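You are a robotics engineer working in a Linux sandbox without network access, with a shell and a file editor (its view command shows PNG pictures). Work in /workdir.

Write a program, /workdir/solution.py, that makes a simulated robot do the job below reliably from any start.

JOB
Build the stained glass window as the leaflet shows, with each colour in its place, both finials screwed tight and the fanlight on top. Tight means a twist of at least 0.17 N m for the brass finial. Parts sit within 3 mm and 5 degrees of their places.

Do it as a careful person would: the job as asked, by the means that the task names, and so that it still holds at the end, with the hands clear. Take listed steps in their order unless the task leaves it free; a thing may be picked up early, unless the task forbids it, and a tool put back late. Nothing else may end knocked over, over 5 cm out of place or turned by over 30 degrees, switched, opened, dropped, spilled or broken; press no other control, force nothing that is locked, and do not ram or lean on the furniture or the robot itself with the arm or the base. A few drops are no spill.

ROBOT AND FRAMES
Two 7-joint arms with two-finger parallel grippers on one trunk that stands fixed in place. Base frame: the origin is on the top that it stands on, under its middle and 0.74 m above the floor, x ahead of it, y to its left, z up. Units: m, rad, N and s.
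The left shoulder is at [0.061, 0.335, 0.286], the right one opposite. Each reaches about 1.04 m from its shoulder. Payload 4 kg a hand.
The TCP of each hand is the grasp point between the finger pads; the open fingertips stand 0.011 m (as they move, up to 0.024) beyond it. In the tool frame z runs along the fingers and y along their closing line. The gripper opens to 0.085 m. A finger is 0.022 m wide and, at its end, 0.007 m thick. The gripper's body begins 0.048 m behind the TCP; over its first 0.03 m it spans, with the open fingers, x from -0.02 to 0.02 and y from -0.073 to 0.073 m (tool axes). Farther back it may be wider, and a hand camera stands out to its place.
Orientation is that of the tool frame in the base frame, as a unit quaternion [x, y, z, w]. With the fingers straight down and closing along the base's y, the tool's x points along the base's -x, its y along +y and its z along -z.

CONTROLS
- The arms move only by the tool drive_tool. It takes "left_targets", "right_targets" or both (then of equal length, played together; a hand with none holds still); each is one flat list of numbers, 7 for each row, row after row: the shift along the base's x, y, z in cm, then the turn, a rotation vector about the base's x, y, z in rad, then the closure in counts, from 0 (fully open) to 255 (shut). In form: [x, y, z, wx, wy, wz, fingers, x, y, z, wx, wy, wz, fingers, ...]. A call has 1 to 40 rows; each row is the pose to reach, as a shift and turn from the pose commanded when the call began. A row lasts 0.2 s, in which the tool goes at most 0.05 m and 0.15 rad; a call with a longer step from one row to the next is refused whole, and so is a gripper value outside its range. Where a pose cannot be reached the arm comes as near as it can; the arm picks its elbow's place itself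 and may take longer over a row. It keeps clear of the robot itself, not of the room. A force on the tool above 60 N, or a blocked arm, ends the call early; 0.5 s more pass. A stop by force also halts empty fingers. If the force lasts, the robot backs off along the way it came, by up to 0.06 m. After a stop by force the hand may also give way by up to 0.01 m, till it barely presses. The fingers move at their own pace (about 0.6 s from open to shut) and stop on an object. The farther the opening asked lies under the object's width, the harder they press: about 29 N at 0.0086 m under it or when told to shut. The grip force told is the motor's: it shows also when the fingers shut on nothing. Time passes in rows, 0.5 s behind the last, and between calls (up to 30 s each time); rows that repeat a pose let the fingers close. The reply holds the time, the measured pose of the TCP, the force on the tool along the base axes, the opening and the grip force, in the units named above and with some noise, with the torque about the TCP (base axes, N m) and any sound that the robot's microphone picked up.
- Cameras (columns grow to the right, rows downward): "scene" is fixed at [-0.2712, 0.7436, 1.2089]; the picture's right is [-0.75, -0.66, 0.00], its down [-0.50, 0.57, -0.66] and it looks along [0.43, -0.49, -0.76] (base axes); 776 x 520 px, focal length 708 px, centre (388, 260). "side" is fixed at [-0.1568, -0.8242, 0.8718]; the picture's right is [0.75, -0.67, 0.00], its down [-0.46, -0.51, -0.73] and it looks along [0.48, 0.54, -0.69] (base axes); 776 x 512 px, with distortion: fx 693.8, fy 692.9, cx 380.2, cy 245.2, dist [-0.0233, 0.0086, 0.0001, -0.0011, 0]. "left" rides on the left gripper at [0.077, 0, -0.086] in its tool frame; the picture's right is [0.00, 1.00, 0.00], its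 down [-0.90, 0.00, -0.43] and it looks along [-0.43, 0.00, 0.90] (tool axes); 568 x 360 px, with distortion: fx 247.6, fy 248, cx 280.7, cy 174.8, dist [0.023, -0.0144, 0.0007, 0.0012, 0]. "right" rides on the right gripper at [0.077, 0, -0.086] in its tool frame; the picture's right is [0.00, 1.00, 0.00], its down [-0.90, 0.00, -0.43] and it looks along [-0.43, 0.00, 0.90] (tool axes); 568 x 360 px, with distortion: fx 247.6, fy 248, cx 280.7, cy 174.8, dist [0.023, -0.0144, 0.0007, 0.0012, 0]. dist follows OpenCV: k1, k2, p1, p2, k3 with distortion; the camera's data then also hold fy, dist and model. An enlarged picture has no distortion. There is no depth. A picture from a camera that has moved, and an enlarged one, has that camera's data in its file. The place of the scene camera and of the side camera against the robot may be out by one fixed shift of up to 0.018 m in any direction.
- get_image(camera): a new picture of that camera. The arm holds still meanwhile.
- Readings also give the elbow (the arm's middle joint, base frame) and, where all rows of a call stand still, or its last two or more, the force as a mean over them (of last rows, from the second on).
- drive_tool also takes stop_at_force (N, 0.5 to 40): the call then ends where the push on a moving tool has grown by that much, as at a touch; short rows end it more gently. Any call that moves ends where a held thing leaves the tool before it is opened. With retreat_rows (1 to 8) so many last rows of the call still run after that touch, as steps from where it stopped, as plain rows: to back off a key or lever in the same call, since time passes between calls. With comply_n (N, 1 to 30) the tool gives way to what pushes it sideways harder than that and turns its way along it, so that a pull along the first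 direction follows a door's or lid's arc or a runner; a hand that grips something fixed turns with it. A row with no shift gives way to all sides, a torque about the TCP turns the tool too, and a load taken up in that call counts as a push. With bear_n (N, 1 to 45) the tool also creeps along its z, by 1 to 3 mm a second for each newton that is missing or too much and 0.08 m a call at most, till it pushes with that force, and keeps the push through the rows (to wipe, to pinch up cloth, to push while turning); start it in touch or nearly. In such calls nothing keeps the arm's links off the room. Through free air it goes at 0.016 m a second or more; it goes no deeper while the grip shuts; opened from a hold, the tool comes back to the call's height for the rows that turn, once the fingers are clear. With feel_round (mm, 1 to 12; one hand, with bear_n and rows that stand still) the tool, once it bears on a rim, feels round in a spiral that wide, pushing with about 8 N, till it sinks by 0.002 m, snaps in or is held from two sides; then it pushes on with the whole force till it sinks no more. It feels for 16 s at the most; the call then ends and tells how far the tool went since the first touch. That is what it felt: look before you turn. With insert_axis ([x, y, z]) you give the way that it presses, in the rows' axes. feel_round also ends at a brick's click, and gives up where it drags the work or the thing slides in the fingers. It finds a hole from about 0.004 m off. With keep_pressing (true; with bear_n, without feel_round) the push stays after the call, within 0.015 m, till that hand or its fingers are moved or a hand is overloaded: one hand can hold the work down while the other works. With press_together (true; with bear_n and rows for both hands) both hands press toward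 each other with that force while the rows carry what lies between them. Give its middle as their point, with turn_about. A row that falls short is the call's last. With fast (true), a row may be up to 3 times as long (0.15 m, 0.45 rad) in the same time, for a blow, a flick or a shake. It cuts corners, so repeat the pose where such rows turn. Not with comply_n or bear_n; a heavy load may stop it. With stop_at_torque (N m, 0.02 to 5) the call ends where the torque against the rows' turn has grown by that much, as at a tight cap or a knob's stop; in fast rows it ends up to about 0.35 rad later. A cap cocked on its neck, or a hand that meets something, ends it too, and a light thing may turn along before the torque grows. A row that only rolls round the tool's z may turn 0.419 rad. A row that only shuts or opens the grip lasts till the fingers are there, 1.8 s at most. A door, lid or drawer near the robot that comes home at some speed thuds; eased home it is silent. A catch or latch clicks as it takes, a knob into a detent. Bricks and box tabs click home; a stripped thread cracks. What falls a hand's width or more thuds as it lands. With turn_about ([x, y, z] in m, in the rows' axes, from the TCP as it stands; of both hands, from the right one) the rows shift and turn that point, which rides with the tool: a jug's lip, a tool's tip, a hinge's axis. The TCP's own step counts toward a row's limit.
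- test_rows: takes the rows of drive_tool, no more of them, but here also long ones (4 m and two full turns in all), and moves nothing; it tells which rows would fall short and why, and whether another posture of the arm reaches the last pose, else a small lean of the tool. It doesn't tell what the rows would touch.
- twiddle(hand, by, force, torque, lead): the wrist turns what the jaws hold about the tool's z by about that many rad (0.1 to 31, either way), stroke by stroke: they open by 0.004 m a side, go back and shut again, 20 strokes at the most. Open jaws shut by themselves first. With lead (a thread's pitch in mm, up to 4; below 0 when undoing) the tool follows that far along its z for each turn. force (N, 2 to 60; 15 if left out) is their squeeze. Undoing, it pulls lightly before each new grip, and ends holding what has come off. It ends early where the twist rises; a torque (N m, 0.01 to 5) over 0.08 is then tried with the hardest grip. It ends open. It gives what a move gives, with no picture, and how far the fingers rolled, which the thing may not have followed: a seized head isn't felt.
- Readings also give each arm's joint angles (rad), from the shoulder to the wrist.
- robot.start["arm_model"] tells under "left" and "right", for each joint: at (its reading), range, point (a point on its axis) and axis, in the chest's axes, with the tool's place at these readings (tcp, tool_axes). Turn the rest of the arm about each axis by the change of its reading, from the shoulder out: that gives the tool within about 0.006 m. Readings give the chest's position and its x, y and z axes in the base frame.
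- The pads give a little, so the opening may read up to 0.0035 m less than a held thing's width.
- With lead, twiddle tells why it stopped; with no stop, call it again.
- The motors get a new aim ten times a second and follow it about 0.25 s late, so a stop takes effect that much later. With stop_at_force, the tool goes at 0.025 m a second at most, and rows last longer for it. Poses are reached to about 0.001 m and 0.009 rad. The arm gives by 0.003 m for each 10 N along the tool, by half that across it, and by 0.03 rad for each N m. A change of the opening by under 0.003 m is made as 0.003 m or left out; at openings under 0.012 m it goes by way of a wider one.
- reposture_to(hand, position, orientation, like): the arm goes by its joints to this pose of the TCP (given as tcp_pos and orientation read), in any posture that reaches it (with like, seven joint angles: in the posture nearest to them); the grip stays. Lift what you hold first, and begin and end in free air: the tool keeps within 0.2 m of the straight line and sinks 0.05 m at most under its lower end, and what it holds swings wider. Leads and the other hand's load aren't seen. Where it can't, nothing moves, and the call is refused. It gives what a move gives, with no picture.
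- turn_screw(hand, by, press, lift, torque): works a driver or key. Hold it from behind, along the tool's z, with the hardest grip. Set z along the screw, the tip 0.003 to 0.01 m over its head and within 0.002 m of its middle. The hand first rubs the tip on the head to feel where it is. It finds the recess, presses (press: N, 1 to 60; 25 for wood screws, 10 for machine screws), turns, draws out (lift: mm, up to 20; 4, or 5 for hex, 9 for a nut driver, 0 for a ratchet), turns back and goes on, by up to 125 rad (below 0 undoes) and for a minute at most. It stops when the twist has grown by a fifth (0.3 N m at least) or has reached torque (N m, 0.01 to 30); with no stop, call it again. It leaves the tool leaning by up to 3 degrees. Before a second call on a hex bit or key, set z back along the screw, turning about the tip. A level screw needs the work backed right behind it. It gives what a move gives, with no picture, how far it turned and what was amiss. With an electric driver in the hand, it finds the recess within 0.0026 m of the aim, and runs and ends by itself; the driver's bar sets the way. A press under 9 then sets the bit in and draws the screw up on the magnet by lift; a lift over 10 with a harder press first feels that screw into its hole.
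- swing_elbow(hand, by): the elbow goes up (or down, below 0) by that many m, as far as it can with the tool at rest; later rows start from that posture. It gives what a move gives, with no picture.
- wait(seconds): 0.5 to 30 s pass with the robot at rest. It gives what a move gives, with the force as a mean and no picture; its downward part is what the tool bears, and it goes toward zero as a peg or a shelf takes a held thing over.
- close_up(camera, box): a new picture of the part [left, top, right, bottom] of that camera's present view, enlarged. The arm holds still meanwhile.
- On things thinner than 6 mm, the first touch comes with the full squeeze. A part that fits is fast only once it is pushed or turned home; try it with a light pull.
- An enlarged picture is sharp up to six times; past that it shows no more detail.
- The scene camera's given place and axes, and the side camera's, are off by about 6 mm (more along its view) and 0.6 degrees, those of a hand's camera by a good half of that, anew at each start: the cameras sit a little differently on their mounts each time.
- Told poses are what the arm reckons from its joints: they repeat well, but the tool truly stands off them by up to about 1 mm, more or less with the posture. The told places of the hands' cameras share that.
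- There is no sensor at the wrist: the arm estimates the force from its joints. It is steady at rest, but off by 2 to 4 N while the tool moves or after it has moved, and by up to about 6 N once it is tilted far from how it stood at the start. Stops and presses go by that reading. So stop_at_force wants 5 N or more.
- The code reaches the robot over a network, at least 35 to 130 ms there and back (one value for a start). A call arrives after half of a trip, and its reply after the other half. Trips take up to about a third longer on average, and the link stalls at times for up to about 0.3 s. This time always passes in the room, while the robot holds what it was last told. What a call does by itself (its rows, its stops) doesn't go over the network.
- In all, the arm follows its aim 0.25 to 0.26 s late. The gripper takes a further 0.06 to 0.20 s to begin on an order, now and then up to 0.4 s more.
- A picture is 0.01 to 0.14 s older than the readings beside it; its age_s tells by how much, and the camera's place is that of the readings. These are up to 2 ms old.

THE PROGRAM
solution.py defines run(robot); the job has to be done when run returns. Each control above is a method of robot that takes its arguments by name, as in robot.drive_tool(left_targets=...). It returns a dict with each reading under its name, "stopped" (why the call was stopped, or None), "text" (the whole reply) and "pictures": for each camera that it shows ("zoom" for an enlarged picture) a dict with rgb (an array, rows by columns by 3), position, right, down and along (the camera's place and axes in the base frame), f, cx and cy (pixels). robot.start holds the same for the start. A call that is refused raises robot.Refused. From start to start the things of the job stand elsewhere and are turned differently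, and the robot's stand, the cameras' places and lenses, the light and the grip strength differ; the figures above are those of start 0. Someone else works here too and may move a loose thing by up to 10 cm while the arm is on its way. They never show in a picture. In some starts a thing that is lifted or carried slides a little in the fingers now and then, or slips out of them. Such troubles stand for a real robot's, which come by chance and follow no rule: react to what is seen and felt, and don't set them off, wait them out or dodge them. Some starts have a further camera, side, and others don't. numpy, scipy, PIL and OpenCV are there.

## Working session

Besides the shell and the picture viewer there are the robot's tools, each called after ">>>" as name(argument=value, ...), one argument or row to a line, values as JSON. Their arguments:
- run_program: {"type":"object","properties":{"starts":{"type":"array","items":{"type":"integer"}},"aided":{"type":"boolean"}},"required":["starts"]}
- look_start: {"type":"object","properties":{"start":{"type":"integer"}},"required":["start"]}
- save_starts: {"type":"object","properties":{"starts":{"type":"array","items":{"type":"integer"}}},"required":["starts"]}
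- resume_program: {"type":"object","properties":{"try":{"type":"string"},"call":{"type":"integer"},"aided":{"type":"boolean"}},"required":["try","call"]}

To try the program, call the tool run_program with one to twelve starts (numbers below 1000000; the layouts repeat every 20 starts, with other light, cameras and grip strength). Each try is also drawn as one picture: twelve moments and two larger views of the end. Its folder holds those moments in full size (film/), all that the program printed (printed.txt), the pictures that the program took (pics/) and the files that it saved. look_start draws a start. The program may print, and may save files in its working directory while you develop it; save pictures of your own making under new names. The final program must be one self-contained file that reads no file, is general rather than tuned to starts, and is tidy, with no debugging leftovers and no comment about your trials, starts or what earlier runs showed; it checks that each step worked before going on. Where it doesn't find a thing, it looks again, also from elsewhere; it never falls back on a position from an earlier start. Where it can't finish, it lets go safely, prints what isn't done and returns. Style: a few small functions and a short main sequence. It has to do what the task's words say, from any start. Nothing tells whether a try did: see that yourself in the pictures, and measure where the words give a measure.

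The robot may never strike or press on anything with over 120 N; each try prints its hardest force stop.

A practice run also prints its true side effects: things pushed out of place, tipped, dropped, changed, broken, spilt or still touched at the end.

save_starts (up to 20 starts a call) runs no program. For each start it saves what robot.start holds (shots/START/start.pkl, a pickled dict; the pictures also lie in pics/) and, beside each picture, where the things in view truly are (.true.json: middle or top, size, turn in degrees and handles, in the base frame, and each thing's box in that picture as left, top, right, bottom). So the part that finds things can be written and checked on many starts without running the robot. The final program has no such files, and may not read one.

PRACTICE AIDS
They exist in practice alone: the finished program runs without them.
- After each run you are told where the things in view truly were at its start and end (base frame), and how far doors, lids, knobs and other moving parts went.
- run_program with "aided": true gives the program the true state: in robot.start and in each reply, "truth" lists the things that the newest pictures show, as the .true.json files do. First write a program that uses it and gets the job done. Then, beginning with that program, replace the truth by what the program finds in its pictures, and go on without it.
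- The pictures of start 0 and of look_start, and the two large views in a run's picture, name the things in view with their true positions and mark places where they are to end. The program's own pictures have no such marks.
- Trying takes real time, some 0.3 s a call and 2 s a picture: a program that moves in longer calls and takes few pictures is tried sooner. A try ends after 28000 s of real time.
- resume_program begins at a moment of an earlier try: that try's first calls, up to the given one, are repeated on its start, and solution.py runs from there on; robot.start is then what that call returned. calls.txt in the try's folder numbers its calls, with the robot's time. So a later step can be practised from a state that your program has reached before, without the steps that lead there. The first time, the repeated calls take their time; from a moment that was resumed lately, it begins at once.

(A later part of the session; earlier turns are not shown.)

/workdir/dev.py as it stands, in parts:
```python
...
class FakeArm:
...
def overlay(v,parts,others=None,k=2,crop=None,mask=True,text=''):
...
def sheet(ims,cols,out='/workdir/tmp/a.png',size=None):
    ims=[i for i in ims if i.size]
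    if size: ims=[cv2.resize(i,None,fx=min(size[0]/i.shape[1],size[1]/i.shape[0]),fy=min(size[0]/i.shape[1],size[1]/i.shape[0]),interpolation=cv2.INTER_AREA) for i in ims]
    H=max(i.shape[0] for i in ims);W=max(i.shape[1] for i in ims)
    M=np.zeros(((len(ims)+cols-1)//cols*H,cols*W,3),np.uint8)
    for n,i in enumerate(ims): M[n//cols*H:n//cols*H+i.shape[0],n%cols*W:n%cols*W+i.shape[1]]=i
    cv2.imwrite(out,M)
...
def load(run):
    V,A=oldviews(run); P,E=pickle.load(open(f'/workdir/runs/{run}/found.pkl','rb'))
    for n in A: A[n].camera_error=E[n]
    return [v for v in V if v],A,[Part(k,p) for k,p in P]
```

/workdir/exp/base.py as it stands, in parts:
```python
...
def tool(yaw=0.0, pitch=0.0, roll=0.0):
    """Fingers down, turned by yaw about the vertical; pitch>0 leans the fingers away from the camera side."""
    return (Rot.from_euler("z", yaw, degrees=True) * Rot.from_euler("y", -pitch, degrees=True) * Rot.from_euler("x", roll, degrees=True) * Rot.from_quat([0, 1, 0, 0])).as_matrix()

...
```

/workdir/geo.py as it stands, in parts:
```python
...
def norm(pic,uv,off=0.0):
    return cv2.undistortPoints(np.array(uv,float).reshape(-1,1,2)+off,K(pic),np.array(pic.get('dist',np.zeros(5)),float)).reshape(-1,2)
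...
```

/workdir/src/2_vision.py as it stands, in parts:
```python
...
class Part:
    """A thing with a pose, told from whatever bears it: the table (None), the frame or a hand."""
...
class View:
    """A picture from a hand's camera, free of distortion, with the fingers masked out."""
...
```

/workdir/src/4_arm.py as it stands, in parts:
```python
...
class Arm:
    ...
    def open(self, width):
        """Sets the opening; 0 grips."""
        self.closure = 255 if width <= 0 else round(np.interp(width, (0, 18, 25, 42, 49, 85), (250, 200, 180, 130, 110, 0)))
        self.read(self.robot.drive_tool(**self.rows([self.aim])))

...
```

```bash
cd /workdir && cat src/7_act.py exp/hooks.py exp/full.py mk py dev.py
```

```text
# ---------------------------------------------------------------- handling parts

ENTRY = {"bar": SILL_TOP, "pane": POST_TOP, "rail": 205, "finial": 205, "fanlight": 202}      # where a part meets its place
ENGAGED = {"bar": 12, "pane": 15, "rail": 20, "finial": 2.5, "fanlight": 5}      # by how much it has to go on from there
NUDGES = [(0, 0), (0, 1), (0, -1), (1, 0), (-1, 0), (0, 2), (0, -2)]


def inspect(bench, plan):
    """Looks at a part from beside and from above, to make sure of where and what it is."""
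    arm, part, views = plan.arm, plan.part, []
    arm.open(min(plan.grip.width + SLACK, 85))
    hover = plan.hand @ HOVER
    beside = [hover @ shift(x, y, -z) for z in (25, 80) for x, y in ((0, 90), (0, -90), (60, 0), (-60, 0))]
    beside = [pose for pose in beside if arm.may_reach(pose) and bench.clear(arm, [hand_at(pose, arm.width)], 12)]
    for pose in beside[:1] + [hover]:
        bench.travel(arm, pose)
        views.append(arm.look())
    if identify(part, views, bench.in_sight(arm)) < 0.45:
        raise Mishap(f"the {part} is not where it was")
    if part.colour and glass_colour(part, views, bench.loose) not in (part.colour, None):
        raise Mishap(f"the {part} is of another colour")


def release(arm):
    """Opens the fingers and draws them back."""
    part, arm.held = arm.held, None
    if part.bearer is arm:
        part.put(part.pose, None)
    arm.open(min(arm.width + SLACK, 85))
    arm.follow(arm.aim @ HOVER)


def pick(bench, plan):
    """Grips a part and lifts it, or takes it over from the other hand."""
    arm, part, width = plan.arm, plan.part, plan.grip.width
    arm.open(min(width + SLACK, 85))
    bench.travel(arm, plan.hand @ HOVER)
    low = hand_at(plan.hand, width).bottom < part.bottom + 2
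    if arm.touch(plan.hand) and norm(gap(arm.pose, plan.hand)[0]) > 6:
        raise Mishap(f"the fingers can't get round the {part}")
    if low and arm.touch(shift(z=-8) @ plan.hand):      # feel for the ground, and leave room for the closing fingers
        arm.follow(shift(z=1 + fingertip(width) - fingertip(arm.width)) @ arm.aim)
    arm.open(0)
    if abs(arm.width - width) > 4.5:
        raise Mishap(f"the fingers missed the {part}")
    giver, off = part.bearer, carry(inv(plan.hand), arm.pose[:3, 3]) * (1, 0, 1)
    part.bearer, part.local, arm.held = arm, shift(*-off) @ plan.held, part
    if giver:
        release(giver)
        giver.park()
    else:
        arm.follow(shift(z=40) @ arm.aim)


def see_held(bench, arm, view):
    """Measures how a part sits in the hand; it may have slid down in the fingers."""
    part = arm.held
    pads = carry(inv(part.local), (0, 0, fingertip(arm.width) - 12))
    across = np.abs(part.local[1, :3])
    slack = np.r_[np.where(across > 0.7, 0.3, (1, 1, 3)), np.where(across > 0.7, 2, 0.3)]
    poses = [shift(z=-slide) @ part.pose for slide in (0, 5, 10, 15)]
    return best_fit(part, poses, [view], bench.in_sight(arm), slack, pivot=pads, reach=4)


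def set_down(bench, arm, goal):
    """Lowers the held part until it stands, and lets go."""
    bench.travel(arm, shift(z=25) @ goal @ inv(arm.held.local))
    arm.touch(shift(z=-4) @ goal @ inv(arm.held.local))
    release(arm)


def look_at_window(bench, arm, hand):
    """Takes a picture from beside the window, abreast of a pose of the hand, and measures the frame in it."""
    aside = bench.frame.pose[:3, 0] * (-100 if bench.frame.pose[0, 3] > 330 else 100)
    bench.travel(arm, shift(*aside) @ hand)
    view = arm.look()
    if fit(bench.frame, [view], bench.in_sight(arm), (1.5, 1.5, 0.2, 0.02, 0.02, 0.2), reach=4) < 0.4:
        raise Mishap("the frame is not where it was")
    return view


def leaning(bench, place, view):
    """How far the mouth of a pane's place is off, as the bars beside it lean."""
    off = np.zeros(3)
    for bar in bench.built:
        if place.kind == "pane" and bar.kind == "bar" and abs(bar.local[1, 3] - place.local[1, 3]) < PITCH:
            seen = Part("bar", bar.local, bench.frame)
            fit(seen, [view], [thing for thing in bench.in_sight(view.arm) if thing is not bar],
                (0.1, 0.1, 0.1, 1, 1, 0.1), pivot=(0, 0, 15), reach=4)
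            off += carry(seen.local - bar.local, (0, 0, 174)) * (0.5, 0.5, 0)
    return off


def lower_in(bench, arm, place, goal, nudge):
    """Measures, then feels the held part into its place; tells whether it went in."""
    def hand(x, y, z):
        return bench.frame.pose @ shift(x, place.local[1, 3] + y, z) @ inv(arm.held.local)

    entry, final = ENTRY[place.kind], (inv(bench.frame.pose) @ goal)[2, 3] - 4 * (place.kind != "pane")
    view = look_at_window(bench, arm, hand(0, 0, entry + 30))
    see_held(bench, arm, view)
    x, y, _ = leaning(bench, place, view)
    arm.follow(hand(x, y, entry + 28))
    for dx, dy in np.array(NUDGES) * nudge:
        arm.follow(hand(x + dx, y + dy, entry + 8))
        if not arm.touch(hand(x + dx, y + dy, max(final, entry - 30))) and final < entry - 30:
            arm.touch(hand(0, 0, final))
        if (inv(bench.frame.pose) @ arm.held.pose)[2, 3] < entry - ENGAGED[place.kind]:
            return True
        arm.follow(shift(z=8) @ arm.aim)
    arm.follow(hand(x, y, entry + 30))
    return False


def screw_on(arm):
    """Turns the held finial down its stud until it is tight."""
    for _ in range(8):
        reply = arm.read(arm.robot.twiddle(hand=arm.name, by=31, force=15, torque=0.25, lead=1.0))
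        arm.aim = arm.pose
        if "torque asked for" in reply["text"]:
            return


def is_filled(bench, arm, place):
    """Whether a part is seen to sit in a place."""
    hand = hand_pose(carry(bench.frame.pose, (0, place.local[1, 3], 320 if place.kind in ("finial", "fanlight") else 260)), 90)
    view = look_at_window(bench, arm, min((hand, turned(hand, Rotation.from_euler("z", np.pi))), key=lambda pose: norm(gap(arm.aim, pose)[1])))
    seen = Part(place.kind, place.local, bench.frame)
    quality = fit(seen, [view], bench.in_sight(arm), (0.5, 0.5, 3, 1, 1, 0.3), reach=4)
    return quality > 0.4 and norm(seen.middle - place.middle) < 3


def install(bench, plan, place):
    arm = plan.arm
    if not any(lower_in(bench, arm, place, plan.goal, nudge) for nudge in (1.5, 2.2, 1.0)):
        raise Mishap(f"the {place} does not go in")
    if place.kind == "finial":
        screw_on(arm)
    bench.loose.remove(plan.part)
    bench.built.append(place)
    release(arm)
    if not is_filled(bench, arm, place):
        bench.built.remove(place)
        raise Mishap(f"the {place} does not sit in its place")
    bench.open_places.remove(place)


def advance(bench, place):
    """One pick and place toward filling a place."""
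    parts = [part for part in bench.loose if str(part) == str(place)]
    parts = [part for part in parts if part.bearer] or parts
    plan = next(plans(bench, place, parts), None) if parts else None
    if plan:
        inspect(bench, plan)
        plan = next(plans(bench, place, [plan.part]), None)
    if not plan:
        raise Mishap(f"no {place} is found within reach")
    pick(bench, plan)
    if plan.purpose == "build":
        install(bench, plan, place)
    elif plan.purpose == "set down":
        set_down(bench, plan.arm, plan.goal)
    else:
        bench.travel(plan.arm, plan.goal @ inv(plan.held))


def let_go(bench):
    """Puts down whatever the hands hold, and takes them away."""
    for arm in sorted(bench.arms, key=lambda arm: bool(arm.held)):
        if arm.held and arm.width > 2:
            spot = free_spots(bench, arm)[0]
            set_down(bench, arm, shift(*spot - (*arm.held.middle[:2], arm.held.bottom)) @ arm.held.pose)
        arm.held = None
        arm.open(max(arm.width, 40))
        arm.park()
        arm.open(85)


def build(robot):
    bench, mishaps = Bench(robot), 0
    stale = True
    while bench.open_places and mishaps < 12:
        try:
            if stale:
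                let_go(bench)
                survey(bench, 40 * bool(mishaps) + mishaps)
                stale = False
            advance(bench, bench.open_places[0])
        except (Mishap, robot.Refused) as mishap:
            print(mishap)
            stale, mishaps = True, mishaps + 1
    let_go(bench)
    print("Not done: " + ", ".join(map(str, bench.open_places)) if bench.open_places else "The window is built.")

# ======================= dev hooks =======================
import pickle, time, traceback
np.set_printoptions(precision=2, suppress=True, linewidth=200)
LOG, STATE = [], dict(tag="", truth=None, time=0, calls=0, bench=None, seen={})
def six(T): return np.r_[T[:3,3], Rotation.from_matrix(T[:3,:3]).as_rotvec(degrees=True)]
def say(*a): print("#%d t=%.0f" % (STATE["calls"], STATE["time"]), *a)
class Spy:
    def __init__(s, robot): s._r = robot; s.start = robot.start; s.Refused = robot.Refused
    def __getattr__(s, name):
        f = getattr(s._r, name)
        def call(**kw):
            STATE["calls"] += 1
            try: r = f(**kw)
            except s.Refused as e:
                say("   REFUSED", name, str(e)[:200]); raise
            if "time" in r: STATE["time"] = r["time"]
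            if r.get("truth"): STATE["truth"] = r["truth"]
            if name != "test_rows":
                extra = [l for l in r["text"].split("\n") if l.startswith("heard") or "out of reach" in l]
                if r.get("stopped") or extra or name == "twiddle": say("   ", name, (r.get("stopped") or "")[:110], [e[:150] for e in extra])
            elif "every row is in reach" not in r["text"]: say("    unreachable:", r["text"][:170].replace("\n", " "))
            return r
        return call
def scene(b): return [(p.kind, p.pose, p.colour, getattr(p.bearer, "name", None) or getattr(p.bearer, "kind", None), p.local) for p in [b.frame, b.leaflet, *b.built, *b.loose] if p] if b else []
_view_init = View.__init__
def _logged(self, picture, arm):
    _view_init(self, picture, arm); self.index = len(LOG)
    LOG.append(dict(tag=STATE["tag"], hand=arm.name, pose=arm.pose, width=arm.width, pic=picture, error=arm.camera_error, truth=STATE["truth"], call=STATE["calls"], time=STATE["time"], before=scene(STATE["bench"])))
View.__init__ = _logged
_bench_init = Bench.__init__
def _bi(self, robot): _bench_init(self, robot); STATE["bench"] = self
Bench.__init__ = _bi
def wrap(name, before=None, after=None, tag=False):
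    f = globals()[name]
    def g(*a, **k):
        old = STATE["tag"]
        if tag: STATE["tag"] = name
        memo = before(*a, **k) if before else None
        try: r = f(*a, **k)
        finally:
            STATE["tag"] = old
            if tag and LOG: LOG[-1].setdefault("after", scene(STATE["bench"]))
        if after: after(r, memo, *a, **k)
        return r
    globals()[name] = g
def true_off(part):
    c = [(norm(np.array(t["centre"]) * 1000 - part.middle), t) for t in STATE["truth"] or [] if part.kind in t["name"]]
    if not c: return ""
    d, t = min(c, key=lambda e: e[0])
    return "true-est %s tilt %s" % (np.array(t["centre"]) * 1000 - part.middle, t.get("tilt")) if d < 40 else "no truth near"
QUAL = []
wrap("fit", after=lambda r, m, part, *a, **k: QUAL.append(round(float(r), 2)))
wrap("identify", after=lambda r, m, *a: STATE.update(identify=round(float(r), 2)))
wrap("sweep", tag=True); wrap("calibrate", tag=True, after=lambda r, m, arm, frame, v: say("calibrated", arm.name, round(r, 2), six(arm.camera_error), six(frame.pose)))
def _surveyed(r, m, b, stray):
    say("survey: frame", six(b.frame.pose)[[0, 1, 5]], "leaflet", six(b.leaflet.pose)[[0, 1, 5]], len(b.loose), "loose of", len(b.open_places), "pic", len(LOG) - 1)
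    for p in b.loose:
        if p.kind not in ("pane", "bar") or p.pose[2, 2] < .99 or getattr(p, "quality", 1) < .6: say("    ", p, p.middle.round(), "up", p.pose[:3, 2], round(getattr(p, "quality", 0), 2), true_off(p))
wrap("survey", after=_surveyed, tag=True)
wrap("advance", before=lambda b, place: say("==== place", place, place.local[1:3, 3]))
wrap("inspect", tag=True, before=lambda b, p: p.part.pose, after=lambda r, m, b, p: say("inspected", p.part, "q", STATE["identify"], "moved", six(inv(m) @ p.part.pose), true_off(p.part), "pic", len(LOG) - 1))
wrap("pick", tag=True, before=lambda b, p: say("pick", p.arm.name, p.part, p.part.middle.round(), p.purpose, "approach", p.hand[:3, 2], "cam", p.hand[:3, 0], "goal", p.goal[:3, 3].round()), after=lambda r, m, b, p: say("picked w=%.1f" % p.arm.width))
wrap("look_at_window", before=lambda b, arm, hand: b.frame.pose, after=lambda r, m, b, arm, hand: say("   frame q", QUAL[-1], "moved", six(inv(m) @ b.frame.pose)[[0, 1, 2, 5]], "pic", r.index))
wrap("see_held", before=lambda b, arm, v: arm.held.local, after=lambda r, m, b, arm, v: say("   held q", round(r, 2), "moved", six(inv(m) @ arm.held.local), true_off(arm.held)))
wrap("leaning", after=lambda r, m, b, place, v: place.kind == "pane" and say("   lean", r[:2]))
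wrap("lower_in", tag=True, after=lambda r, m, b, arm, place, *a: say("   in" if r else "   NOT IN", (inv(place.pose) @ arm.held.pose)[:3, 3]))
wrap("is_filled", tag=True, after=lambda r, m, b, arm, place: say("   filled" if r else "   NOT FILLED", "q", QUAL[-1], true_off(place)))
wrap("set_down", tag=True)
def dump():
    pickle.dump(LOG, open("log.pkl", "wb")); print("\n" * 3000)
class Enough(BaseException): pass
def _limit(b):
    STATE["n"] = STATE.get("n", 0) + 1
    if STATE["n"] > LIMIT: raise Enough
wrap("let_go", before=_limit)
LIMIT = 3
def run(robot):
    t = time.time()
    try: build(Spy(robot))
    except Enough: print("ENOUGH")
    except Exception: traceback.print_exc(file=__import__("sys").stdout)
    finally: print("real", round(time.time() - t)); dump()
#!/bin/bash
cd /workdir; cat src/*.py exp/hooks.py exp/$1.py > solution.py; python3 -m py_compile solution.py
#!/bin/bash
cd /workdir; rm -f tmp/a.png; OMP_NUM_THREADS=1 OPENBLAS_NUM_THREADS=1 PYTHONPATH=/workdir:$PYTHONPATH exec python3 "$@"
# offline helpers
import pickle,glob,numpy as np,cv2,types
np.set_printoptions(precision=2,suppress=True,linewidth=200)
src=''.join(open(f).read() for f in sorted(glob.glob('/workdir/src/*.py')))
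exec(compile(src,'sol','exec'))
class FakeArm:
    def __init__(s,name): s.name=name; s.camera_error=np.eye(4)
def oldviews(run,arms=None):
    arms=arms or {n:FakeArm(n) for n in('left','right')}; V=[]
    for e in pickle.load(open(f'/workdir/runs/{run}/log.pkl','rb')):
        if e.get('hand') not in arms or 'pic' not in e: V.append(None); continue
        a=arms[e['hand']]
        if 'pose' in e: a.pose=e['pose']; a.width=e['width']
        else: a.pose=pose_of(e['p']*1000,Rotation.from_matrix(e['R'])); a.width=e['w']*1000
        v=View(e['pic'],a); v.tag=e['tag']; v.entry=e; v.tool=a.pose; V.append(v)
    return V,arms
def overlay(v,parts,others=None,k=2,crop=None,mask=True,text=''):
    im=(255*(np.clip(v.rgb[:,:,::-1],0,255)/255.)**0.7).astype(np.uint8)
    im=cv2.resize(im,None,fx=k,fy=k,interpolation=cv2.INTER_CUBIC)
    if mask:
        cs,_=cv2.findContours(cv2.resize(v.masked,None,fx=k,fy=k,interpolation=cv2.INTER_NEAREST),cv2.RETR_LIST,cv2.CHAIN_APPROX_SIMPLE); cv2.drawContours(im,cs,-1,(255,128,0),1)
    for p in parts:
        off,pts,_,sc=misfits(v,p,v.hidden(p,parts if others is None else others),1.5)
        if not len(pts): continue
        for (x,y),o,s in zip(v.project(pts)[0],off,sc):
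            cv2.circle(im,(int(((x+.5)*k-.5)*8),int(((y+.5)*k-.5)*8)),8,(0,255,0) if abs(o)<.5+.7/s else (255,0,255),-1,cv2.LINE_AA,3)
    if crop is not None:
        c=(v.project(carry(crop.pose,crop.shape.corners))[0]+.5)*k; lo=np.maximum(c.min(0)-20,0).astype(int); hi=np.maximum(c.max(0)+20,lo+5).astype(int)
        im=im[lo[1]:hi[1],lo[0]:hi[0]].copy()
    if text and im.size: cv2.putText(im,text,(4,14),0,.5,(0,255,255),1)
    return im
def sheet(ims,cols,out='/workdir/tmp/a.png',size=None):
    ims=[i for i in ims if i.size]
    if size: ims=[cv2.resize(i,None,fx=min(size[0]/i.shape[1],size[1]/i.shape[0]),fy=min(size[0]/i.shape[1],size[1]/i.shape[0]),interpolation=cv2.INTER_AREA) for i in ims]
    H=max(i.shape[0] for i in ims);W=max(i.shape[1] for i in ims)
    M=np.zeros(((len(ims)+cols-1)//cols*H,cols*W,3),np.uint8)
    for n,i in enumerate(ims): M[n//cols*H:n//cols*H+i.shape[0],n%cols*W:n%cols*W+i.shape[1]]=i
    cv2.imwrite(out,M)
def six(T): return np.r_[T[:3,3],Rotation.from_matrix(T[:3,:3]).as_rotvec(degrees=True)]
def load(run):
    V,A=oldviews(run); P,E=pickle.load(open(f'/workdir/runs/{run}/found.pkl','rb'))
    for n in A: A[n].camera_error=E[n]
    return [v for v in V if v],A,[Part(k,p) for k,p in P]
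```

>>> run_program(
  starts=[1],
  aided=true,
)

```text
start 1: the program ran to its end; ended at 892 s after 696 calls; force stops 0; side effects: or rail is still touched; picture: runs/015_start1/film.png
truly, at the start (base frame, m): orosi window frame middle [0.38, -0.03, 0.103], turned -90.0 degrees; grooved bar middle [0.39, 0.32, 0.102], turned -90.0 degrees; grooved bar middle [0.39, 0.26, 0.102], turned -90.0 degrees; grooved bar middle [0.39, 0.2, 0.102], turned -90.0 degrees; red pane middle [0.405, -0.47, 0.033], turned -90.0 degrees; blue pane middle [0.405, -0.55, 0.033], turned -90.0 degrees; blue pane middle [0.48, -0.55, 0.033], turned -90.0 degrees; red pane middle [0.48, -0.39, 0.033], turned -90.0 degrees; yellow pane middle [0.33, -0.39, 0.033], turned -90.0 degrees; green pane middle [0.255, -0.47, 0.033], turned -90.0 degrees; green pane middle [0.33, -0.47, 0.033], turned -90.0 degrees; yellow pane middle [0.48, -0.47, 0.033], turned -90.0 degrees; blue pane middle [0.405, -0.39, 0.033], turned -90.0 degrees; red pane middle [0.255, -0.39, 0.033], turned -90.0 degrees; red pane middle [0.33, -0.55, 0.033], turned -90.0 degrees; blue pane middle [0.255, -0.55, 0.033], turned -90.0 degrees
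truly, at the end (base frame, m): orosi window frame middle [0.38, -0.03, 0.103], turned -90.0 degrees; grooved bar middle [0.38, -0.031, 0.1], turned -90.0 degrees; grooved bar middle [0.38, 0.03, 0.1], turned -90.0 degrees; grooved bar middle [0.38, -0.092, 0.1], turned -90.0 degrees; red pane middle [0.38, -0.062, 0.155], turned -90.0 degrees; blue pane middle [0.381, -0.122, 0.155], turned -90.0 degrees; blue pane middle [0.38, 0.06, 0.155], turned -90.0 degrees; red pane middle [0.38, -0.122, 0.055], turned -90.0 degrees; yellow pane middle [0.381, -0.122, 0.105], turned -90.0 degrees; green pane middle [0.38, -0.001, 0.105], turned -90.0 degrees; green pane middle [0.381, -0.061, 0.105], turned -90.0 degrees; yellow pane middle [0.381, 0.062, 0.105], turned -90.0 degrees; blue pane middle [0.38, 0.0, 0.055], turned -90.0 degrees; red pane middle [0.381, -0.001, 0.155], turned -90.0 degrees; red pane middle [0.381, 0.061, 0.055], turned -90.0 degrees; blue pane middle [0.38, -0.061, 0.055], turned -90.0 degrees
```

```bash
cd /workdir && grep -v '^$' runs/015_start1/printed.txt | cut -c1-220 | head -220
```

```text
#79 t=105 calibrated left 0.95 [-0.49  5.52  3.84 -0.   -0.03  0.17] [379.84 -29.58   0.03   0.01  -0.02  -0.03]
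#92 t=132 calibrated right 0.93 [-3.28  1.69 -0.93 -0.17  0.18  0.25] [379.84 -29.85   0.07   0.01   0.     0.06]
#92 t=132 survey: frame [379.84 -29.85   0.06] leaflet [ 529.75 -458.15   -0.47] 19 loose of 19 pic 27
#92 t=132      finial [208. -17.  11.] up [-0.17 -0.98 -0.08] 0.75 
#92 t=132      fanlight [495. 260.  52.] up [0. 0. 1.] 0.91 
#92 t=132      rail [463. 418.  12.] up [ 0.07 -0.41  0.91] 0.59 
#92 t=132      finial [242. 324.  19.] up [ 1.   -0.    0.02] 0.54 
#92 t=132      bar [391. 261. 104.] up [-0.02  0.01  1.  ] 0.51 true-est [-0.85 -1.16 -1.51] tilt 0
#92 t=132 ==== place bar [-60.5   6. ]
#100 t=169 inspected bar q 0.96 moved [ 0.3  -0.1  -1.4   0.05 -0.11 -1.66] true-est [-0.15 -0.54  1.26] tilt 0 pic 29
#101 t=169 pick left bar [390. 201. 101.] build approach [ 0.  0. -1.] cam [-0. -1. -0.] goal [380. -90.   6.]
#107 t=178 picked w=17.9
#112 t=183    frame q 0.96 moved [0.3  0.05 0.   0.02] pic 30
#112 t=183    held q 0.93 moved [-0.1  -0.48 -0.89 -0.52  0.06  0.02] true-est [ 0.39 -0.13  1.66] tilt 0
#115 t=188    in [-0.01 -0.44 -1.27]
#120 t=192    frame q 0.89 moved [-0.29 -0.07 -0.04  0.01] pic 31
#120 t=192    filled q 0.92 true-est [ 0.05 -0.61  0.72] tilt 0
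#120 t=192 ==== place bar [0. 6.]
#128 t=198 inspected bar q 0.95 moved [ 0.36  0.57  0.54  0.19 -0.05 -1.22] true-est [-0.36 -0.84 -0.12] tilt 0 pic 33
#129 t=198 pick left bar [390. 321. 102.] build approach [ 0.  0. -1.] cam [-0.02 -1.   -0.  ] goal [380. -30.   6.]
#135 t=206 picked w=17.9
#140 t=214    frame q 0.95 moved [ 0.21  1.04 -0.01 -0.09] pic 34
#140 t=214    held q 0.91 moved [ 0.11 -0.74 -2.43 -0.5  -0.05  0.01] true-est [-0.34 -0.97  2.12] tilt 0
#143 t=219    in [-0.25 -1.1  -1.69]
#148 t=223    frame q 0.91 moved [-0.08 -0.11 -0.03 -0.02] pic 35
#148 t=223    filled q 0.92 true-est [ 0.01 -1.04  0.75] tilt 0
#148 t=223 ==== place bar [60.5  6. ]
#156 t=229 inspected bar q 0.72 moved [ -2.8   -5.52   5.94   0.06   1.64 104.95] true-est [ 3.21 -0.87 -7.36] tilt 0 pic 37
#157 t=229 pick left bar [387. 261. 109.] build approach [-0.  0. -1.] cam [ 0.63 -0.78 -0.  ] goal [380.  32.   6.]
the fingers missed the bar
#226 t=305 survey: frame [379.84 -29.59  -0.  ] leaflet [ 529.75 -458.15   -0.47] 17 loose of 17 pic 55
#226 t=305      finial [208. -17.  12.] up [-0.16 -0.98 -0.08] 0.75 
#226 t=305      fanlight [495. 261.  53.] up [0. 0. 1.] 0.91 
#226 t=305      rail [464. 417.  14.] up [ 0.09 -0.42  0.9 ] 0.6 
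#226 t=305      finial [244. 327.  19.] up [ 1.   -0.04 -0.03] 0.53 
#226 t=305 ==== place bar [60.5  6. ]
#234 t=342 inspected bar q 0.93 moved [ 0.84  0.65 -0.68  0.37 -0.17 -1.4 ] true-est [-0.76 -0.83  1.06] tilt 0 pic 57
#235 t=342 pick left bar [391. 261. 101.] build approach [ 0.  0. -1.] cam [-0.01 -1.   -0.  ] goal [380.  31.   6.]
#241 t=350 picked w=17.9
#244 t=353    frame q 0.96 moved [ 0.19  0.8  -0.03 -0.1 ] pic 58
#244 t=353    held q 0.91 moved [ 0.09 -1.47 -1.37 -0.83 -0.02  0.  ] true-est [ 0.15 -0.7   2.14] tilt 0
#247 t=358     drive_tool stopped in row 1 (left hand): the force on the tool changed by as much as was asked; the commanded pose now li []
#247 t=358    in [-0.16 -0.92 -1.72]
#252 t=362    frame q 0.97 moved [ 0.14  0.01 -0.04 -0.04] pic 59
#252 t=362    filled q 0.92 true-est [-0.34 -0.7   0.65] tilt 0
#252 t=362 ==== place red pane [-90.75  30.  ]
#262 t=375 inspected red pane q 0.96 moved [-0.37 -0.57  0.49 -1.75  0.78 -1.83] true-est [-0.14 -0.35  1.3 ] tilt 90 pic 61
#263 t=375 pick right red pane [ 480. -390.   32.] build approach [-0. -0. -1.] cam [-0. -1.  0.] goal [ 380. -120.   80.]
#269 t=384 picked w=6.1
#272 t=387    frame q 0.93 moved [ 0.31 -0.92 -0.03  0.1 ] pic 62
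#272 t=387    held q 0.87 moved [ 0.16  0.12  0.   -0.16  0.03  0.12] true-est [-0.22 -0.36  1.59] tilt 90
#272 t=387    lean [ 0.25 -0.08]
#276 t=396    in [ 0.31 -0.2  49.68]
#281 t=400    frame q 0.95 moved [ 0.08  0.37 -0.04  0.06] pic 63
#281 t=400    filled q 0.72 true-est [-0.61 -1.89  0.01] tilt 90
#281 t=400 ==== place blue pane [-30.25  30.  ]
#282 t=400     unreachable: right hand would fall short: row 11, 12 (row 11: joint 6, 7 at its end (1 is at the shoulder); short by 0.029 m and 1.012 rad; another posture of the arm reaches the last
#283 t=400     unreachable: right hand would fall short: row 10, 11 (row 10: joint 6, 7 at its end (1 is at the shoulder); short by 0.025 m and 1.03 rad; another posture of the arm reaches the last 
#284 t=400     unreachable: right hand would fall short: row 10, 11 (row 10: joint 6, 7 at its end (1 is at the shoulder); short by 0.028 m and 1.012 rad; another posture of the arm reaches the last
#285 t=400     unreachable: right hand would fall short: row 10, 11 (row 10: joint 6, 7 at its end (1 is at the shoulder); short by 0.018 m and 1.065 rad; another posture of the arm reaches the last
#286 t=400     unreachable: right hand would fall short: row 10, 11 (row 10: joint 6, 7 at its end (1 is at the shoulder); short by 0.039 m and 0.977 rad; another posture of the arm reaches the last
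#287 t=400     unreachable: right hand would fall short: row 10, 11 (row 10: joint 6, 7 at its end (1 is at the shoulder); short by 0.024 m and 1.047 rad; another posture of the arm reaches the last
#288 t=400     unreachable: right hand would fall short: row 5, 6, 7, 8, 9, 10, 11, 12 (row 5: joint 6, 7 at its end (1 is at the shoulder); short by 0.002 m and 0.087 rad; another posture of the ar
#289 t=400     unreachable: right hand would fall short: row 10, 11 (row 10: joint 6, 7 at its end (1 is at the shoulder); short by 0.025 m and 1.047 rad; another posture of the arm reaches the last
#299 t=409 inspected blue pane q 0.94 moved [ 1.31  3.3   0.7   2.84 -0.76  0.25] true-est [-0.19 -0.62  0.96] tilt 90 pic 65
#300 t=409     unreachable: right hand would fall short: row 5, 6, 7, 8, 9, 10, 11, 12 (row 5: joint 3, 7 at its end (1 is at the shoulder); short by 0.001 m and 0.75 rad; another posture of the arm
#301 t=409     unreachable: right hand would fall short: row 9, 10 (row 9: joint 6, 7 at its end (1 is at the shoulder); short by 0.025 m and 1.047 rad; another posture of the arm reaches the last p
#302 t=409 pick right blue pane [ 255. -549.   32.] build approach [-0.    0.01 -1.  ] cam [ 0.   -1.   -0.01] goal [381. -60.  85.]
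#308 t=417 picked w=6.1
#312 t=423    frame q 0.85 moved [ 0.03 -0.97 -0.02 -0.05] pic 66
#312 t=423    held q 0.89 moved [ 0.16 -0.37 -0.46 -0.57  0.04  0.12] true-est [ 0.22 -1.11  1.93] tilt 90
#312 t=423    lean [0.34 0.63]
#316 t=432    in [ 0.34  0.13 55.19]
#321 t=436    frame q 0.86 moved [-0.02  0.04 -0.01  0.01] pic 67
#321 t=436    filled q 0.69 true-est [-0.57 -0.46  0.02] tilt 90
#321 t=436 ==== place blue pane [30.25 30.  ]
#329 t=442 inspected blue pane q 0.96 moved [ 0.53  0.83  1.08  0.1  -0.13 -0.14] true-est [-0.03 -0.01  0.52] tilt 90 pic 69
#330 t=442 pick right blue pane [ 405. -390.   32.] build approach [-0.   -0.01 -1.  ] cam [-0.01 -1.    0.01] goal [381.  -0.  70.]
#336 t=451 picked w=6.1
#340 t=456    frame q 0.97 moved [ 0.08  1.48 -0.01 -0.02] pic 70
#340 t=456    held q 0.89 moved [ 0.22  0.61 -0.2   0.26  0.02  0.14] true-est [-0.7  -0.29  0.73] tilt 90
#340 t=456    lean [ 0.74 -0.27]
#344 t=465    in [ 0.36  0.   39.67]
#349 t=468    frame q 0.96 moved [ 0.08  0.36 -0.01 -0.05] pic 71
#349 t=468    filled q 0.69 true-est [-0.8  -0.8   0.01] tilt 90
#349 t=468 ==== place red pane [90.75 30.  ]
#357 t=476 inspected red pane q 0.9 moved [ 1.38  0.88  1.3   0.07 -0.71 -0.72] true-est [-0.46 -0.23  0.79] tilt 90 pic 73
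#358 t=476 pick right red pane [ 330. -550.   32.] build approach [-0. -0. -1.] cam [-0. -1.  0.] goal [381.  62.  80.]
#364 t=484 picked w=6.1
#368 t=490    frame q 0.94 moved [-0.19 -1.02 -0.04 -0.  ] pic 74
#368 t=490    held q 0.89 moved [ 0.06  0.3  -0.24  0.06  0.06  0.09] true-est [-0.09 -0.54  1.33] tilt 90
#368 t=490    lean [0.15 0.01]
#372 t=498    in [-0.26 -0.14 49.29]
#377 t=501    frame q 0.93 moved [-0.02  0.28 -0.02 -0.02] pic 75
#377 t=501    filled q 0.71 true-est [-0.73 -0.57  0.04] tilt 90
#377 t=501 ==== place yellow pane [-90.75  80.  ]
#385 t=508 inspected yellow pane q 0.96 moved [ 0.48 -0.38  1.23 -1.34  0.54 -0.51] true-est [-0.36  0.21  0.62] tilt 90 pic 77
#386 t=508 pick right yellow pane [ 330. -390.   32.] build approach [-0.   -0.02 -1.  ] cam [-0.01 -1.    0.02] goal [ 380. -120.   80.]
#392 t=516 picked w=6.1
#395 t=519    frame q 0.95 moved [ 0.43 -0.36 -0.03  0.06] pic 78
#395 t=519    held q 0.89 moved [ 0.24  0.97 -0.23  0.63 -0.    0.13] true-est [ 0.05 -0.65  0.84] tilt 90
#395 t=519    lean [0.2  0.01]
#399 t=526    in [-0.14 -0.65 -0.41]
#404 t=530    frame q 0.92 moved [ 0.02 -0.05 -0.02  0.02] pic 79
#404 t=530    filled q 0.72 true-est [ 0.05 -0.62  0.17] tilt 90
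#404 t=530 ==== place green pane [-30.25  80.  ]
#413 t=539 inspected green pane q 0.93 moved [ 0.79  1.31  1.16  1.4  -0.51 -0.13] true-est [ 0.2  -0.13  0.88] tilt 90 pic 81
#414 t=539 pick right green pane [ 330. -470.   32.] build approach [ 0.    0.01 -1.  ] cam [0.01 1.   0.01] goal [381. -60.  80.]
#420 t=546 picked w=6.1
#423 t=550    frame q 0.97 moved [-0.41 -1.47 -0.01  0.12] pic 82
#423 t=550    held q 0.89 moved [ 0.2  -0.58 -0.04 -0.26 -0.04 -0.08] true-est [-0.06  0.47  1.43] tilt 90
#423 t=550    lean [0.11 0.06]
#427 t=558    in [ 0.37 -0.75 -0.28]
#432 t=562    frame q 0.97 moved [ 0.07 -0.31 -0.01  0.02] pic 83
#432 t=562    filled q 0.72 true-est [0.29 0.66 0.16] tilt 90
#432 t=562 ==== place green pane [30.25 80.  ]
#442 t=575 inspected green pane q 0.9 moved [ 1.88  1.22  0.77  0.61 -1.02  0.  ] true-est [-0.41 -0.54  1.  ] tilt 90 pic 85
#443 t=575 pick right green pane [ 255. -469.   32.] build approach [-0.  0. -1.] cam [ 0. -1. -0.] goal [381.  -1.  80.]
#449 t=583 picked w=6.1
#453 t=589    frame q 0.97 moved [-0.06  2.62  0.01 -0.13] pic 86
#453 t=589    held q 0.88 moved [ 0.19  1.65 -3.97  1.15  0.05  0.14] true-est [-0.3  -1.21  4.48] tilt 90
#453 t=589    lean [ 0.48 -0.28]
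#457 t=598    in [-0.31 -0.55 -0.39]
#462 t=602    frame q 0.96 moved [ 0.25  0.48 -0.   -0.05] pic 87
#462 t=602    filled q 0.71 true-est [-0.88 -0.94  0.11] tilt 90
#462 t=602 ==== place yellow pane [90.75 80.  ]
#470 t=609 inspected yellow pane q 0.91 moved [-0.07 -0.71  0.53 -2.39  1.01 -3.45] true-est [ 0.54 -0.34  1.84] tilt 90 pic 89
#471 t=609 pick right yellow pane [ 480. -470.   31.] build approach [-0.   -0.02 -1.  ] cam [-0.01 -1.    0.02] goal [381.  62.  80.]
#477 t=617 picked w=6.1
#482 t=624    frame q 0.93 moved [-0.14 -1.04 -0.03 -0.05] pic 90
#482 t=624    held q 0.87 moved [ 0.36  0.59  0.43  0.21 -0.04  0.17] true-est [ 0.16 -1.35  1.42] tilt 90
#482 t=624    lean [0.15 0.2 ]
#486 t=631    in [ 0.17 -0.27 -0.3 ]
#491 t=635    frame q 0.93 moved [-0.15 -0.12 -0.02 -0.04] pic 91
#491 t=635    filled q 0.71 true-est [ 0.18 -0.29  0.13] tilt 90
#491 t=635 ==== place blue pane [-90.75 130.  ]
#499 t=642 inspected blue pane q 0.93 moved [ 0.84  0.2   1.85 -1.1  -0.11 -0.6 ] true-est [0.38 0.23 0.09] tilt 90 pic 93
#500 t=642 pick right blue pane [ 406. -550.   33.] build approach [-0.   -0.01 -1.  ] cam [-0.02 -1.    0.01] goal [ 380. -120.  130.]
#506 t=651 picked w=6.1
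#510 t=656    frame q 0.91 moved [ 0.22 -0.21 -0.    0.04] pic 94
#510 t=656    held q 0.89 moved [ 0.09  0.95 -1.21  0.6  -0.02  0.03] true-est [ 0.39 -0.81  0.59] tilt 90
#510 t=656    lean [ 0.23 -0.76]
#514 t=663    in [ 0.1  -0.91 -0.57]
#519 t=667    frame q 0.91 moved [-0.07  0.19  0.01  0.06] pic 95
#519 t=667    filled q 0.73 true-est [ 0.39 -1.73  0.22] tilt 90
#519 t=667 ==== place red pane [-30.25 130.  ]
#527 t=672 inspected red pane q 0.93 moved [ 2.09  1.23  1.15  1.52 -0.67  0.16] true-est [0.06 0.17 0.65] tilt 90 pic 97
#528 t=672 pick right red pane [ 406. -470.   32.] build approach [-0.   -0.01 -1.  ] cam [-0.01 -1.    0.01] goal [381. -60. 130.]
#534 t=680 picked w=6.1
#537 t=684    frame q 0.88 moved [ 0.27 -0.47  0.02  0.  ] pic 98
#537 t=684    held q 0.88 moved [ 0.08  3.05 -6.85  2.42  0.09  0.1 ] true-est [ 0.08 -1.74  7.42] tilt 90
#537 t=684    lean [ 0.41 -0.25]
#541 t=690    in [-0.48  0.75 -0.41]
#546 t=694    frame q 0.89 moved [-0.53  0.13  0.02  0.04] pic 99
#546 t=694    filled q 0.76 true-est [-0.45 -1.87  0.16] tilt 90
#546 t=694 ==== place red pane [ 30.25 130.  ]
#556 t=704 inspected red pane q 0.96 moved [ 2.85 -0.97  2.19 -2.04 -0.9  -0.42] true-est [-0.37  0.33 -0.04] tilt 90 pic 101
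#557 t=704 pick right red pane [ 256. -390.   33.] build approach [ 0.    0.24 -0.97] cam [-0.01 -0.97 -0.24] goal [380.   0. 130.]
#563 t=712 picked w=6.1
#566 t=715    frame q 0.91 moved [ 0.45  0.24 -0.   -0.1 ] pic 102
#566 t=715    held q 0.85 moved [0.08 0.72 0.23 0.52 0.04 0.12] true-est [-0.    0.09  0.37] tilt 90
#566 t=715    lean [0.52 0.  ]
#570 t=722    in [ 0.45 -0.65  0.14]
#575 t=726    frame q 0.95 moved [-0.15  1.19  0.   -0.01] pic 103
#575 t=726    filled q 0.76 true-est [ 0.16 -1.81  0.11] tilt 90
#575 t=726 ==== place blue pane [ 90.75 130.  ]
#583 t=733 inspected blue pane q 0.93 moved [ 1.63 -0.13  1.2  -0.56  0.02 -1.86] true-est [0.52 0.34 0.07] tilt 90 pic 105
#584 t=733 pick right blue pane [ 481. -550.   33.] build approach [-0.   -0.02 -1.  ] cam [-0.01 -1.    0.02] goal [381.  62. 130.]
#590 t=741 picked w=6.1
#595 t=749    frame q 0.92 moved [ 0.04 -1.27 -0.02 -0.03] pic 106
#595 t=749    held q 0.88 moved [ 0.32  3.1  -7.13  2.38  0.02  0.17] true-est [-0.03 -1.72  6.93] tilt 90
#595 t=749    lean [0.15 0.11]
#599 t=755    in [-0.35  0.25 -0.08]
#604 t=759    frame q 0.91 moved [-0.14  0.05  0.    0.  ] pic 107
#604 t=759    filled q 0.45 true-est [-0.93 -1.1   0.1 ] tilt 90
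#604 t=759 ==== place rail [  0. 180.]
#614 t=778 inspected rail q 0.67 moved [-3.05 -7.11 -2.5   1.02 11.5  -1.4 ]  pic 109
#615 t=778 pick left rail [471. 417.  10.] build approach [-0.13  0.   -0.99] cam [ 0.99 -0.04 -0.13] goal [381. -30. 180.]
#619 t=783     drive_tool stopped in row 2 (left hand): the force on the tool changed by as much as was asked; the commanded pose now li []
the fingers can't get round the rail
#683 t=854 survey: frame [379.84 -29.8   -0.05] leaflet [ 529.75 -458.15   -0.47] 4 loose of 4 pic 127
#683 t=854      finial [208. -17.  11.] up [-0.15 -0.98 -0.1 ] 0.75 
#683 t=854      fanlight [495. 260.  52.] up [ 0. -0.  1.] 0.91 
#683 t=854      rail [462. 417.  19.] up [-0.02 -0.08  1.  ] 0.54 
#683 t=854      finial [243. 327.  18.] up [ 1.   -0.03 -0.  ] 0.53 
#683 t=854 ==== place rail [  0. 180.]
#691 t=886 inspected rail q 0.52 moved [  6.44   6.5  -13.83   1.66 -29.41  -0.03]  pic 129
#692 t=886 pick left rail [456. 419.   4.] build approach [-0.01  0.   -1.  ] cam [ 1.   -0.   -0.01] goal [380. -30. 180.]
#696 t=892     drive_tool stopped in row 2 (left hand): the force on the tool changed by as much as was asked; the commanded pose now li []
the fingers can't get round the rail
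ENOUGH
real 1052
```

View /workdir/runs/015_start1/film.png

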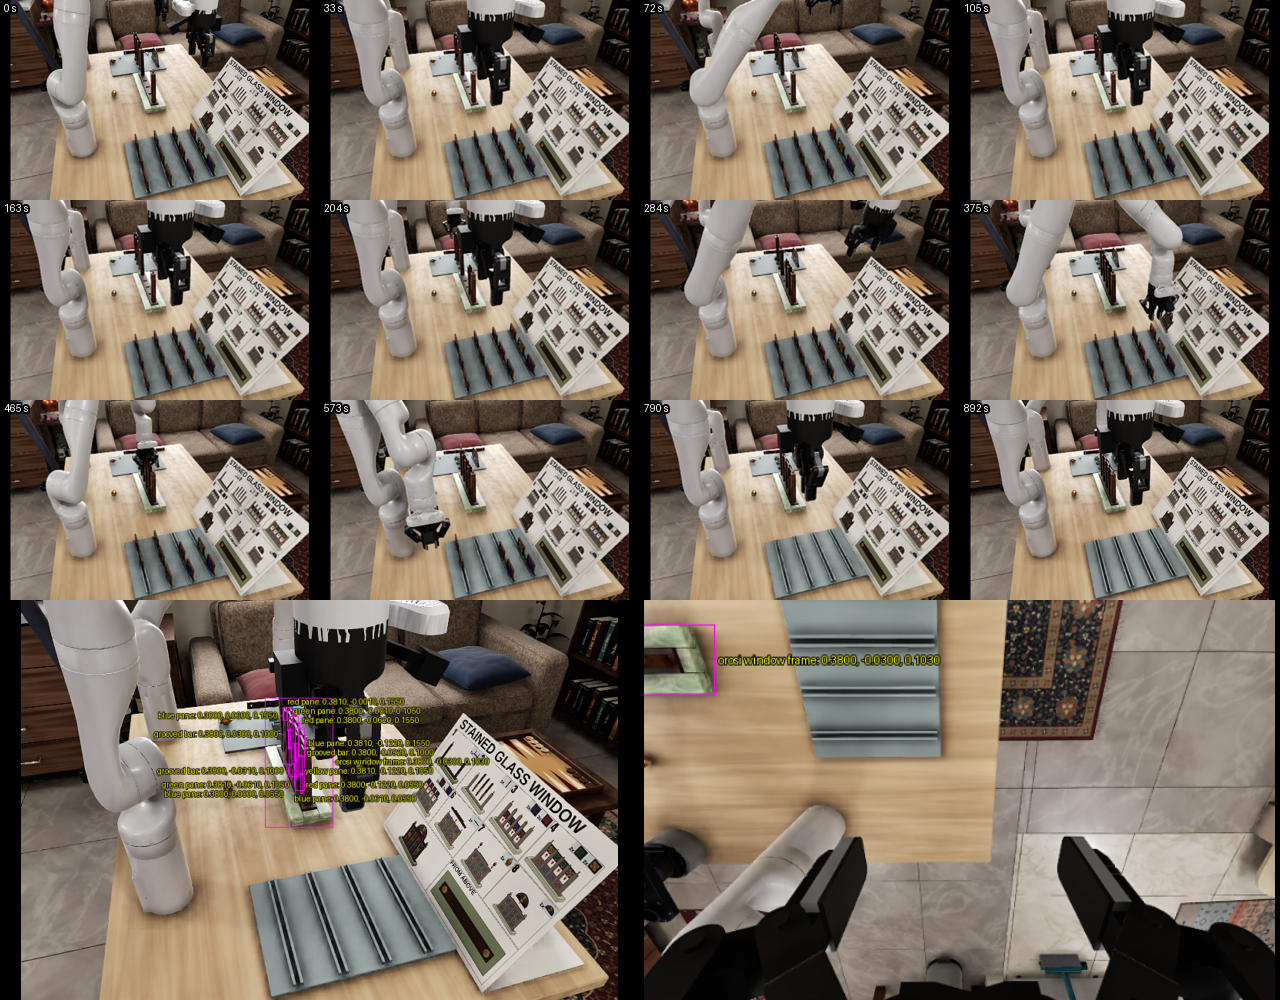

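```bash
cd /workdir && cat >> dev.py <<'EOF'
def runviews(run):
    L=pickle.load(open(glob.glob(f'/workdir/runs/{run}*/log.pkl')[0],'rb')); V=[]; arms={n:FakeArm(n) for n in('left','right')}
    for e in L:
        a=arms[e['hand']]; a.pose=e['pose']; a.width=e['width']; a.camera_error=e['error']
        v=View(e['pic'],a); v.tag=e['tag']; v.entry=e; v.tool=a.pose; v.index=len(V); V.append(v)
    return V,arms
def scene_of(v,key='after'):
    s=v.entry.get(key) or v.entry['before']
    return [Part(k,p,None,c) for k,p,c,b,l in s]
EOF
cat > see.py <<'EOF'
# see.py RUN idx... [k=2] [cols=2] [kind=rail]
import sys
from dev import *
opt=dict(a.split('=') for a in sys.argv[2:] if '=' in a)
V,A=runviews(sys.argv[1]); ims=[]
for a in sys.argv[2:]:
    if '=' in a: continue
    v=V[int(a)]; w=next((u for u in V[int(a):] if 'after' in u.entry),v)
    P=scene_of(w if opt.get('when','after')=='after' else v,opt.get('when','after'))
    P=[p for p in P if p.kind!='leaflet']
    crop=None
    if 'kind' in opt:
        c=[p for p in P if p.kind==opt['kind']]; crop=min(c,key=lambda p:norm(p.middle-v.tool[:3,3]))
    ims.append(overlay(v,P if opt.get('draw','1')=='1' else [],k=float(opt.get('k',1.5)),crop=crop,text=f'{a} {v.tag} {v.arm.name}'))
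sheet(ims,int(opt.get('cols',2)))
EOF
./py see.py 015 108 109 128 129
```

```text
(no output)
```

View /workdir/tmp/a.png

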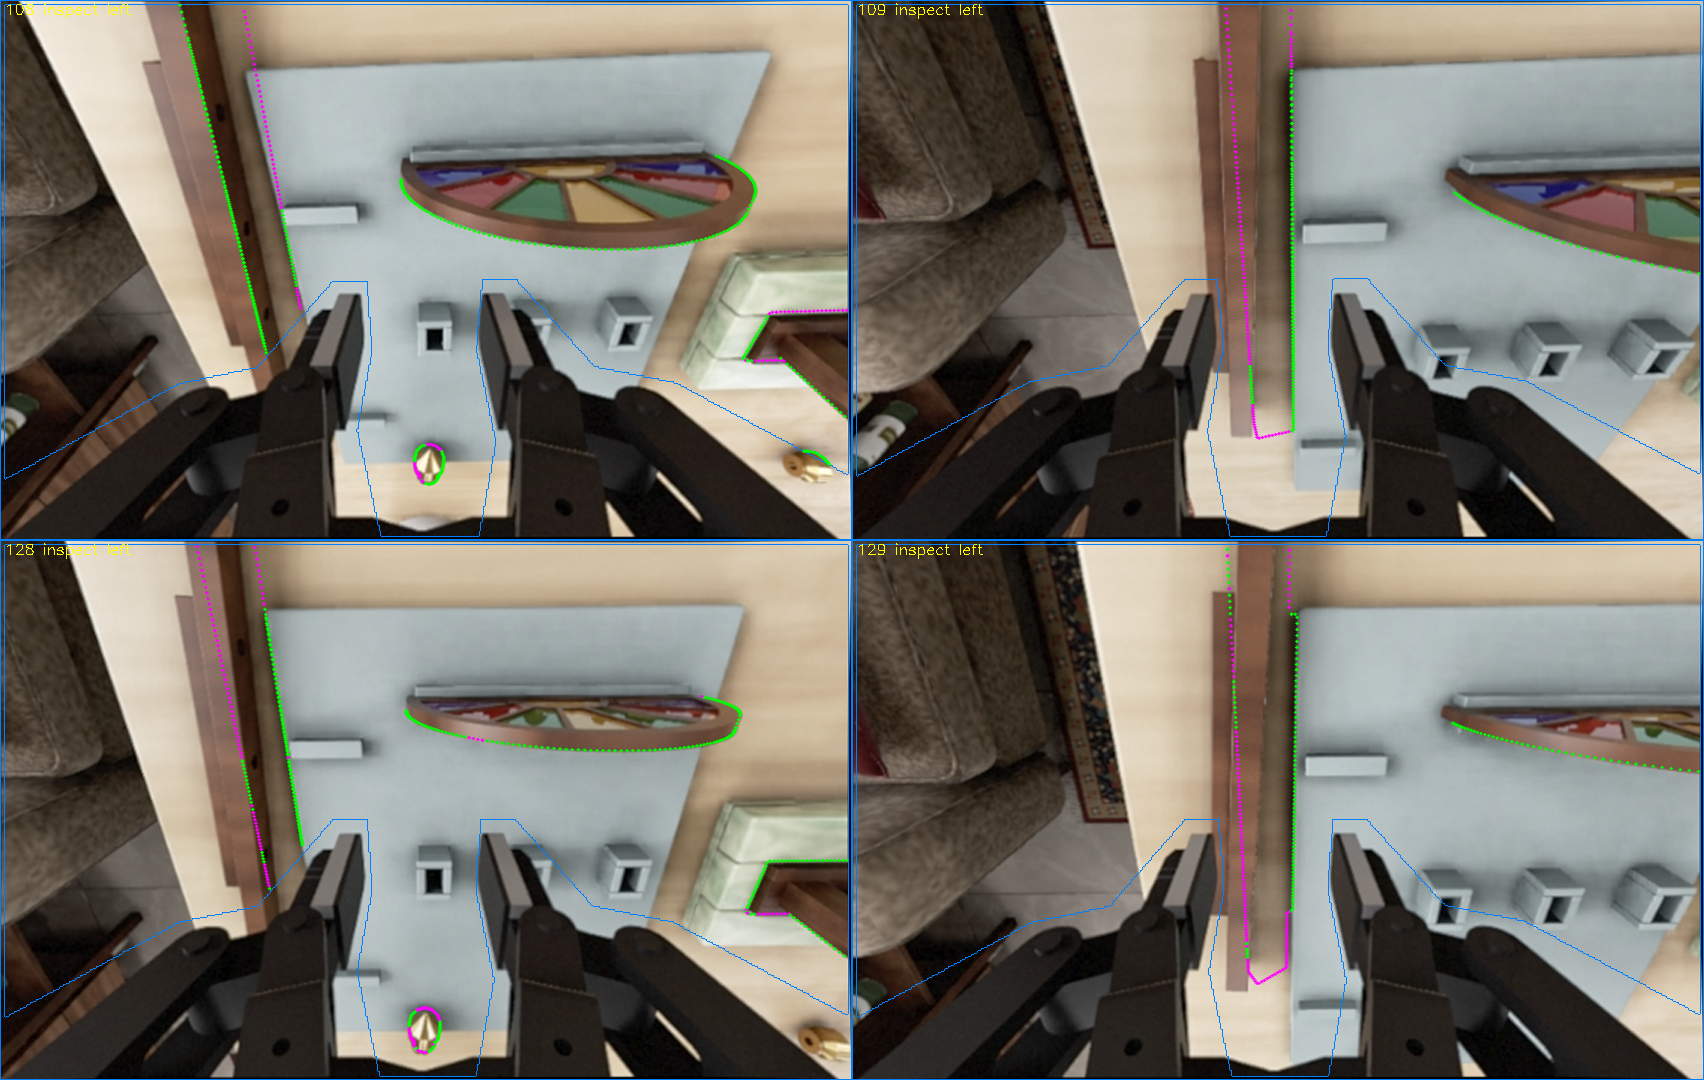

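```bash
cd /workdir && ./py see.py 015 36 37 56 57
```

```text
(no output)
```

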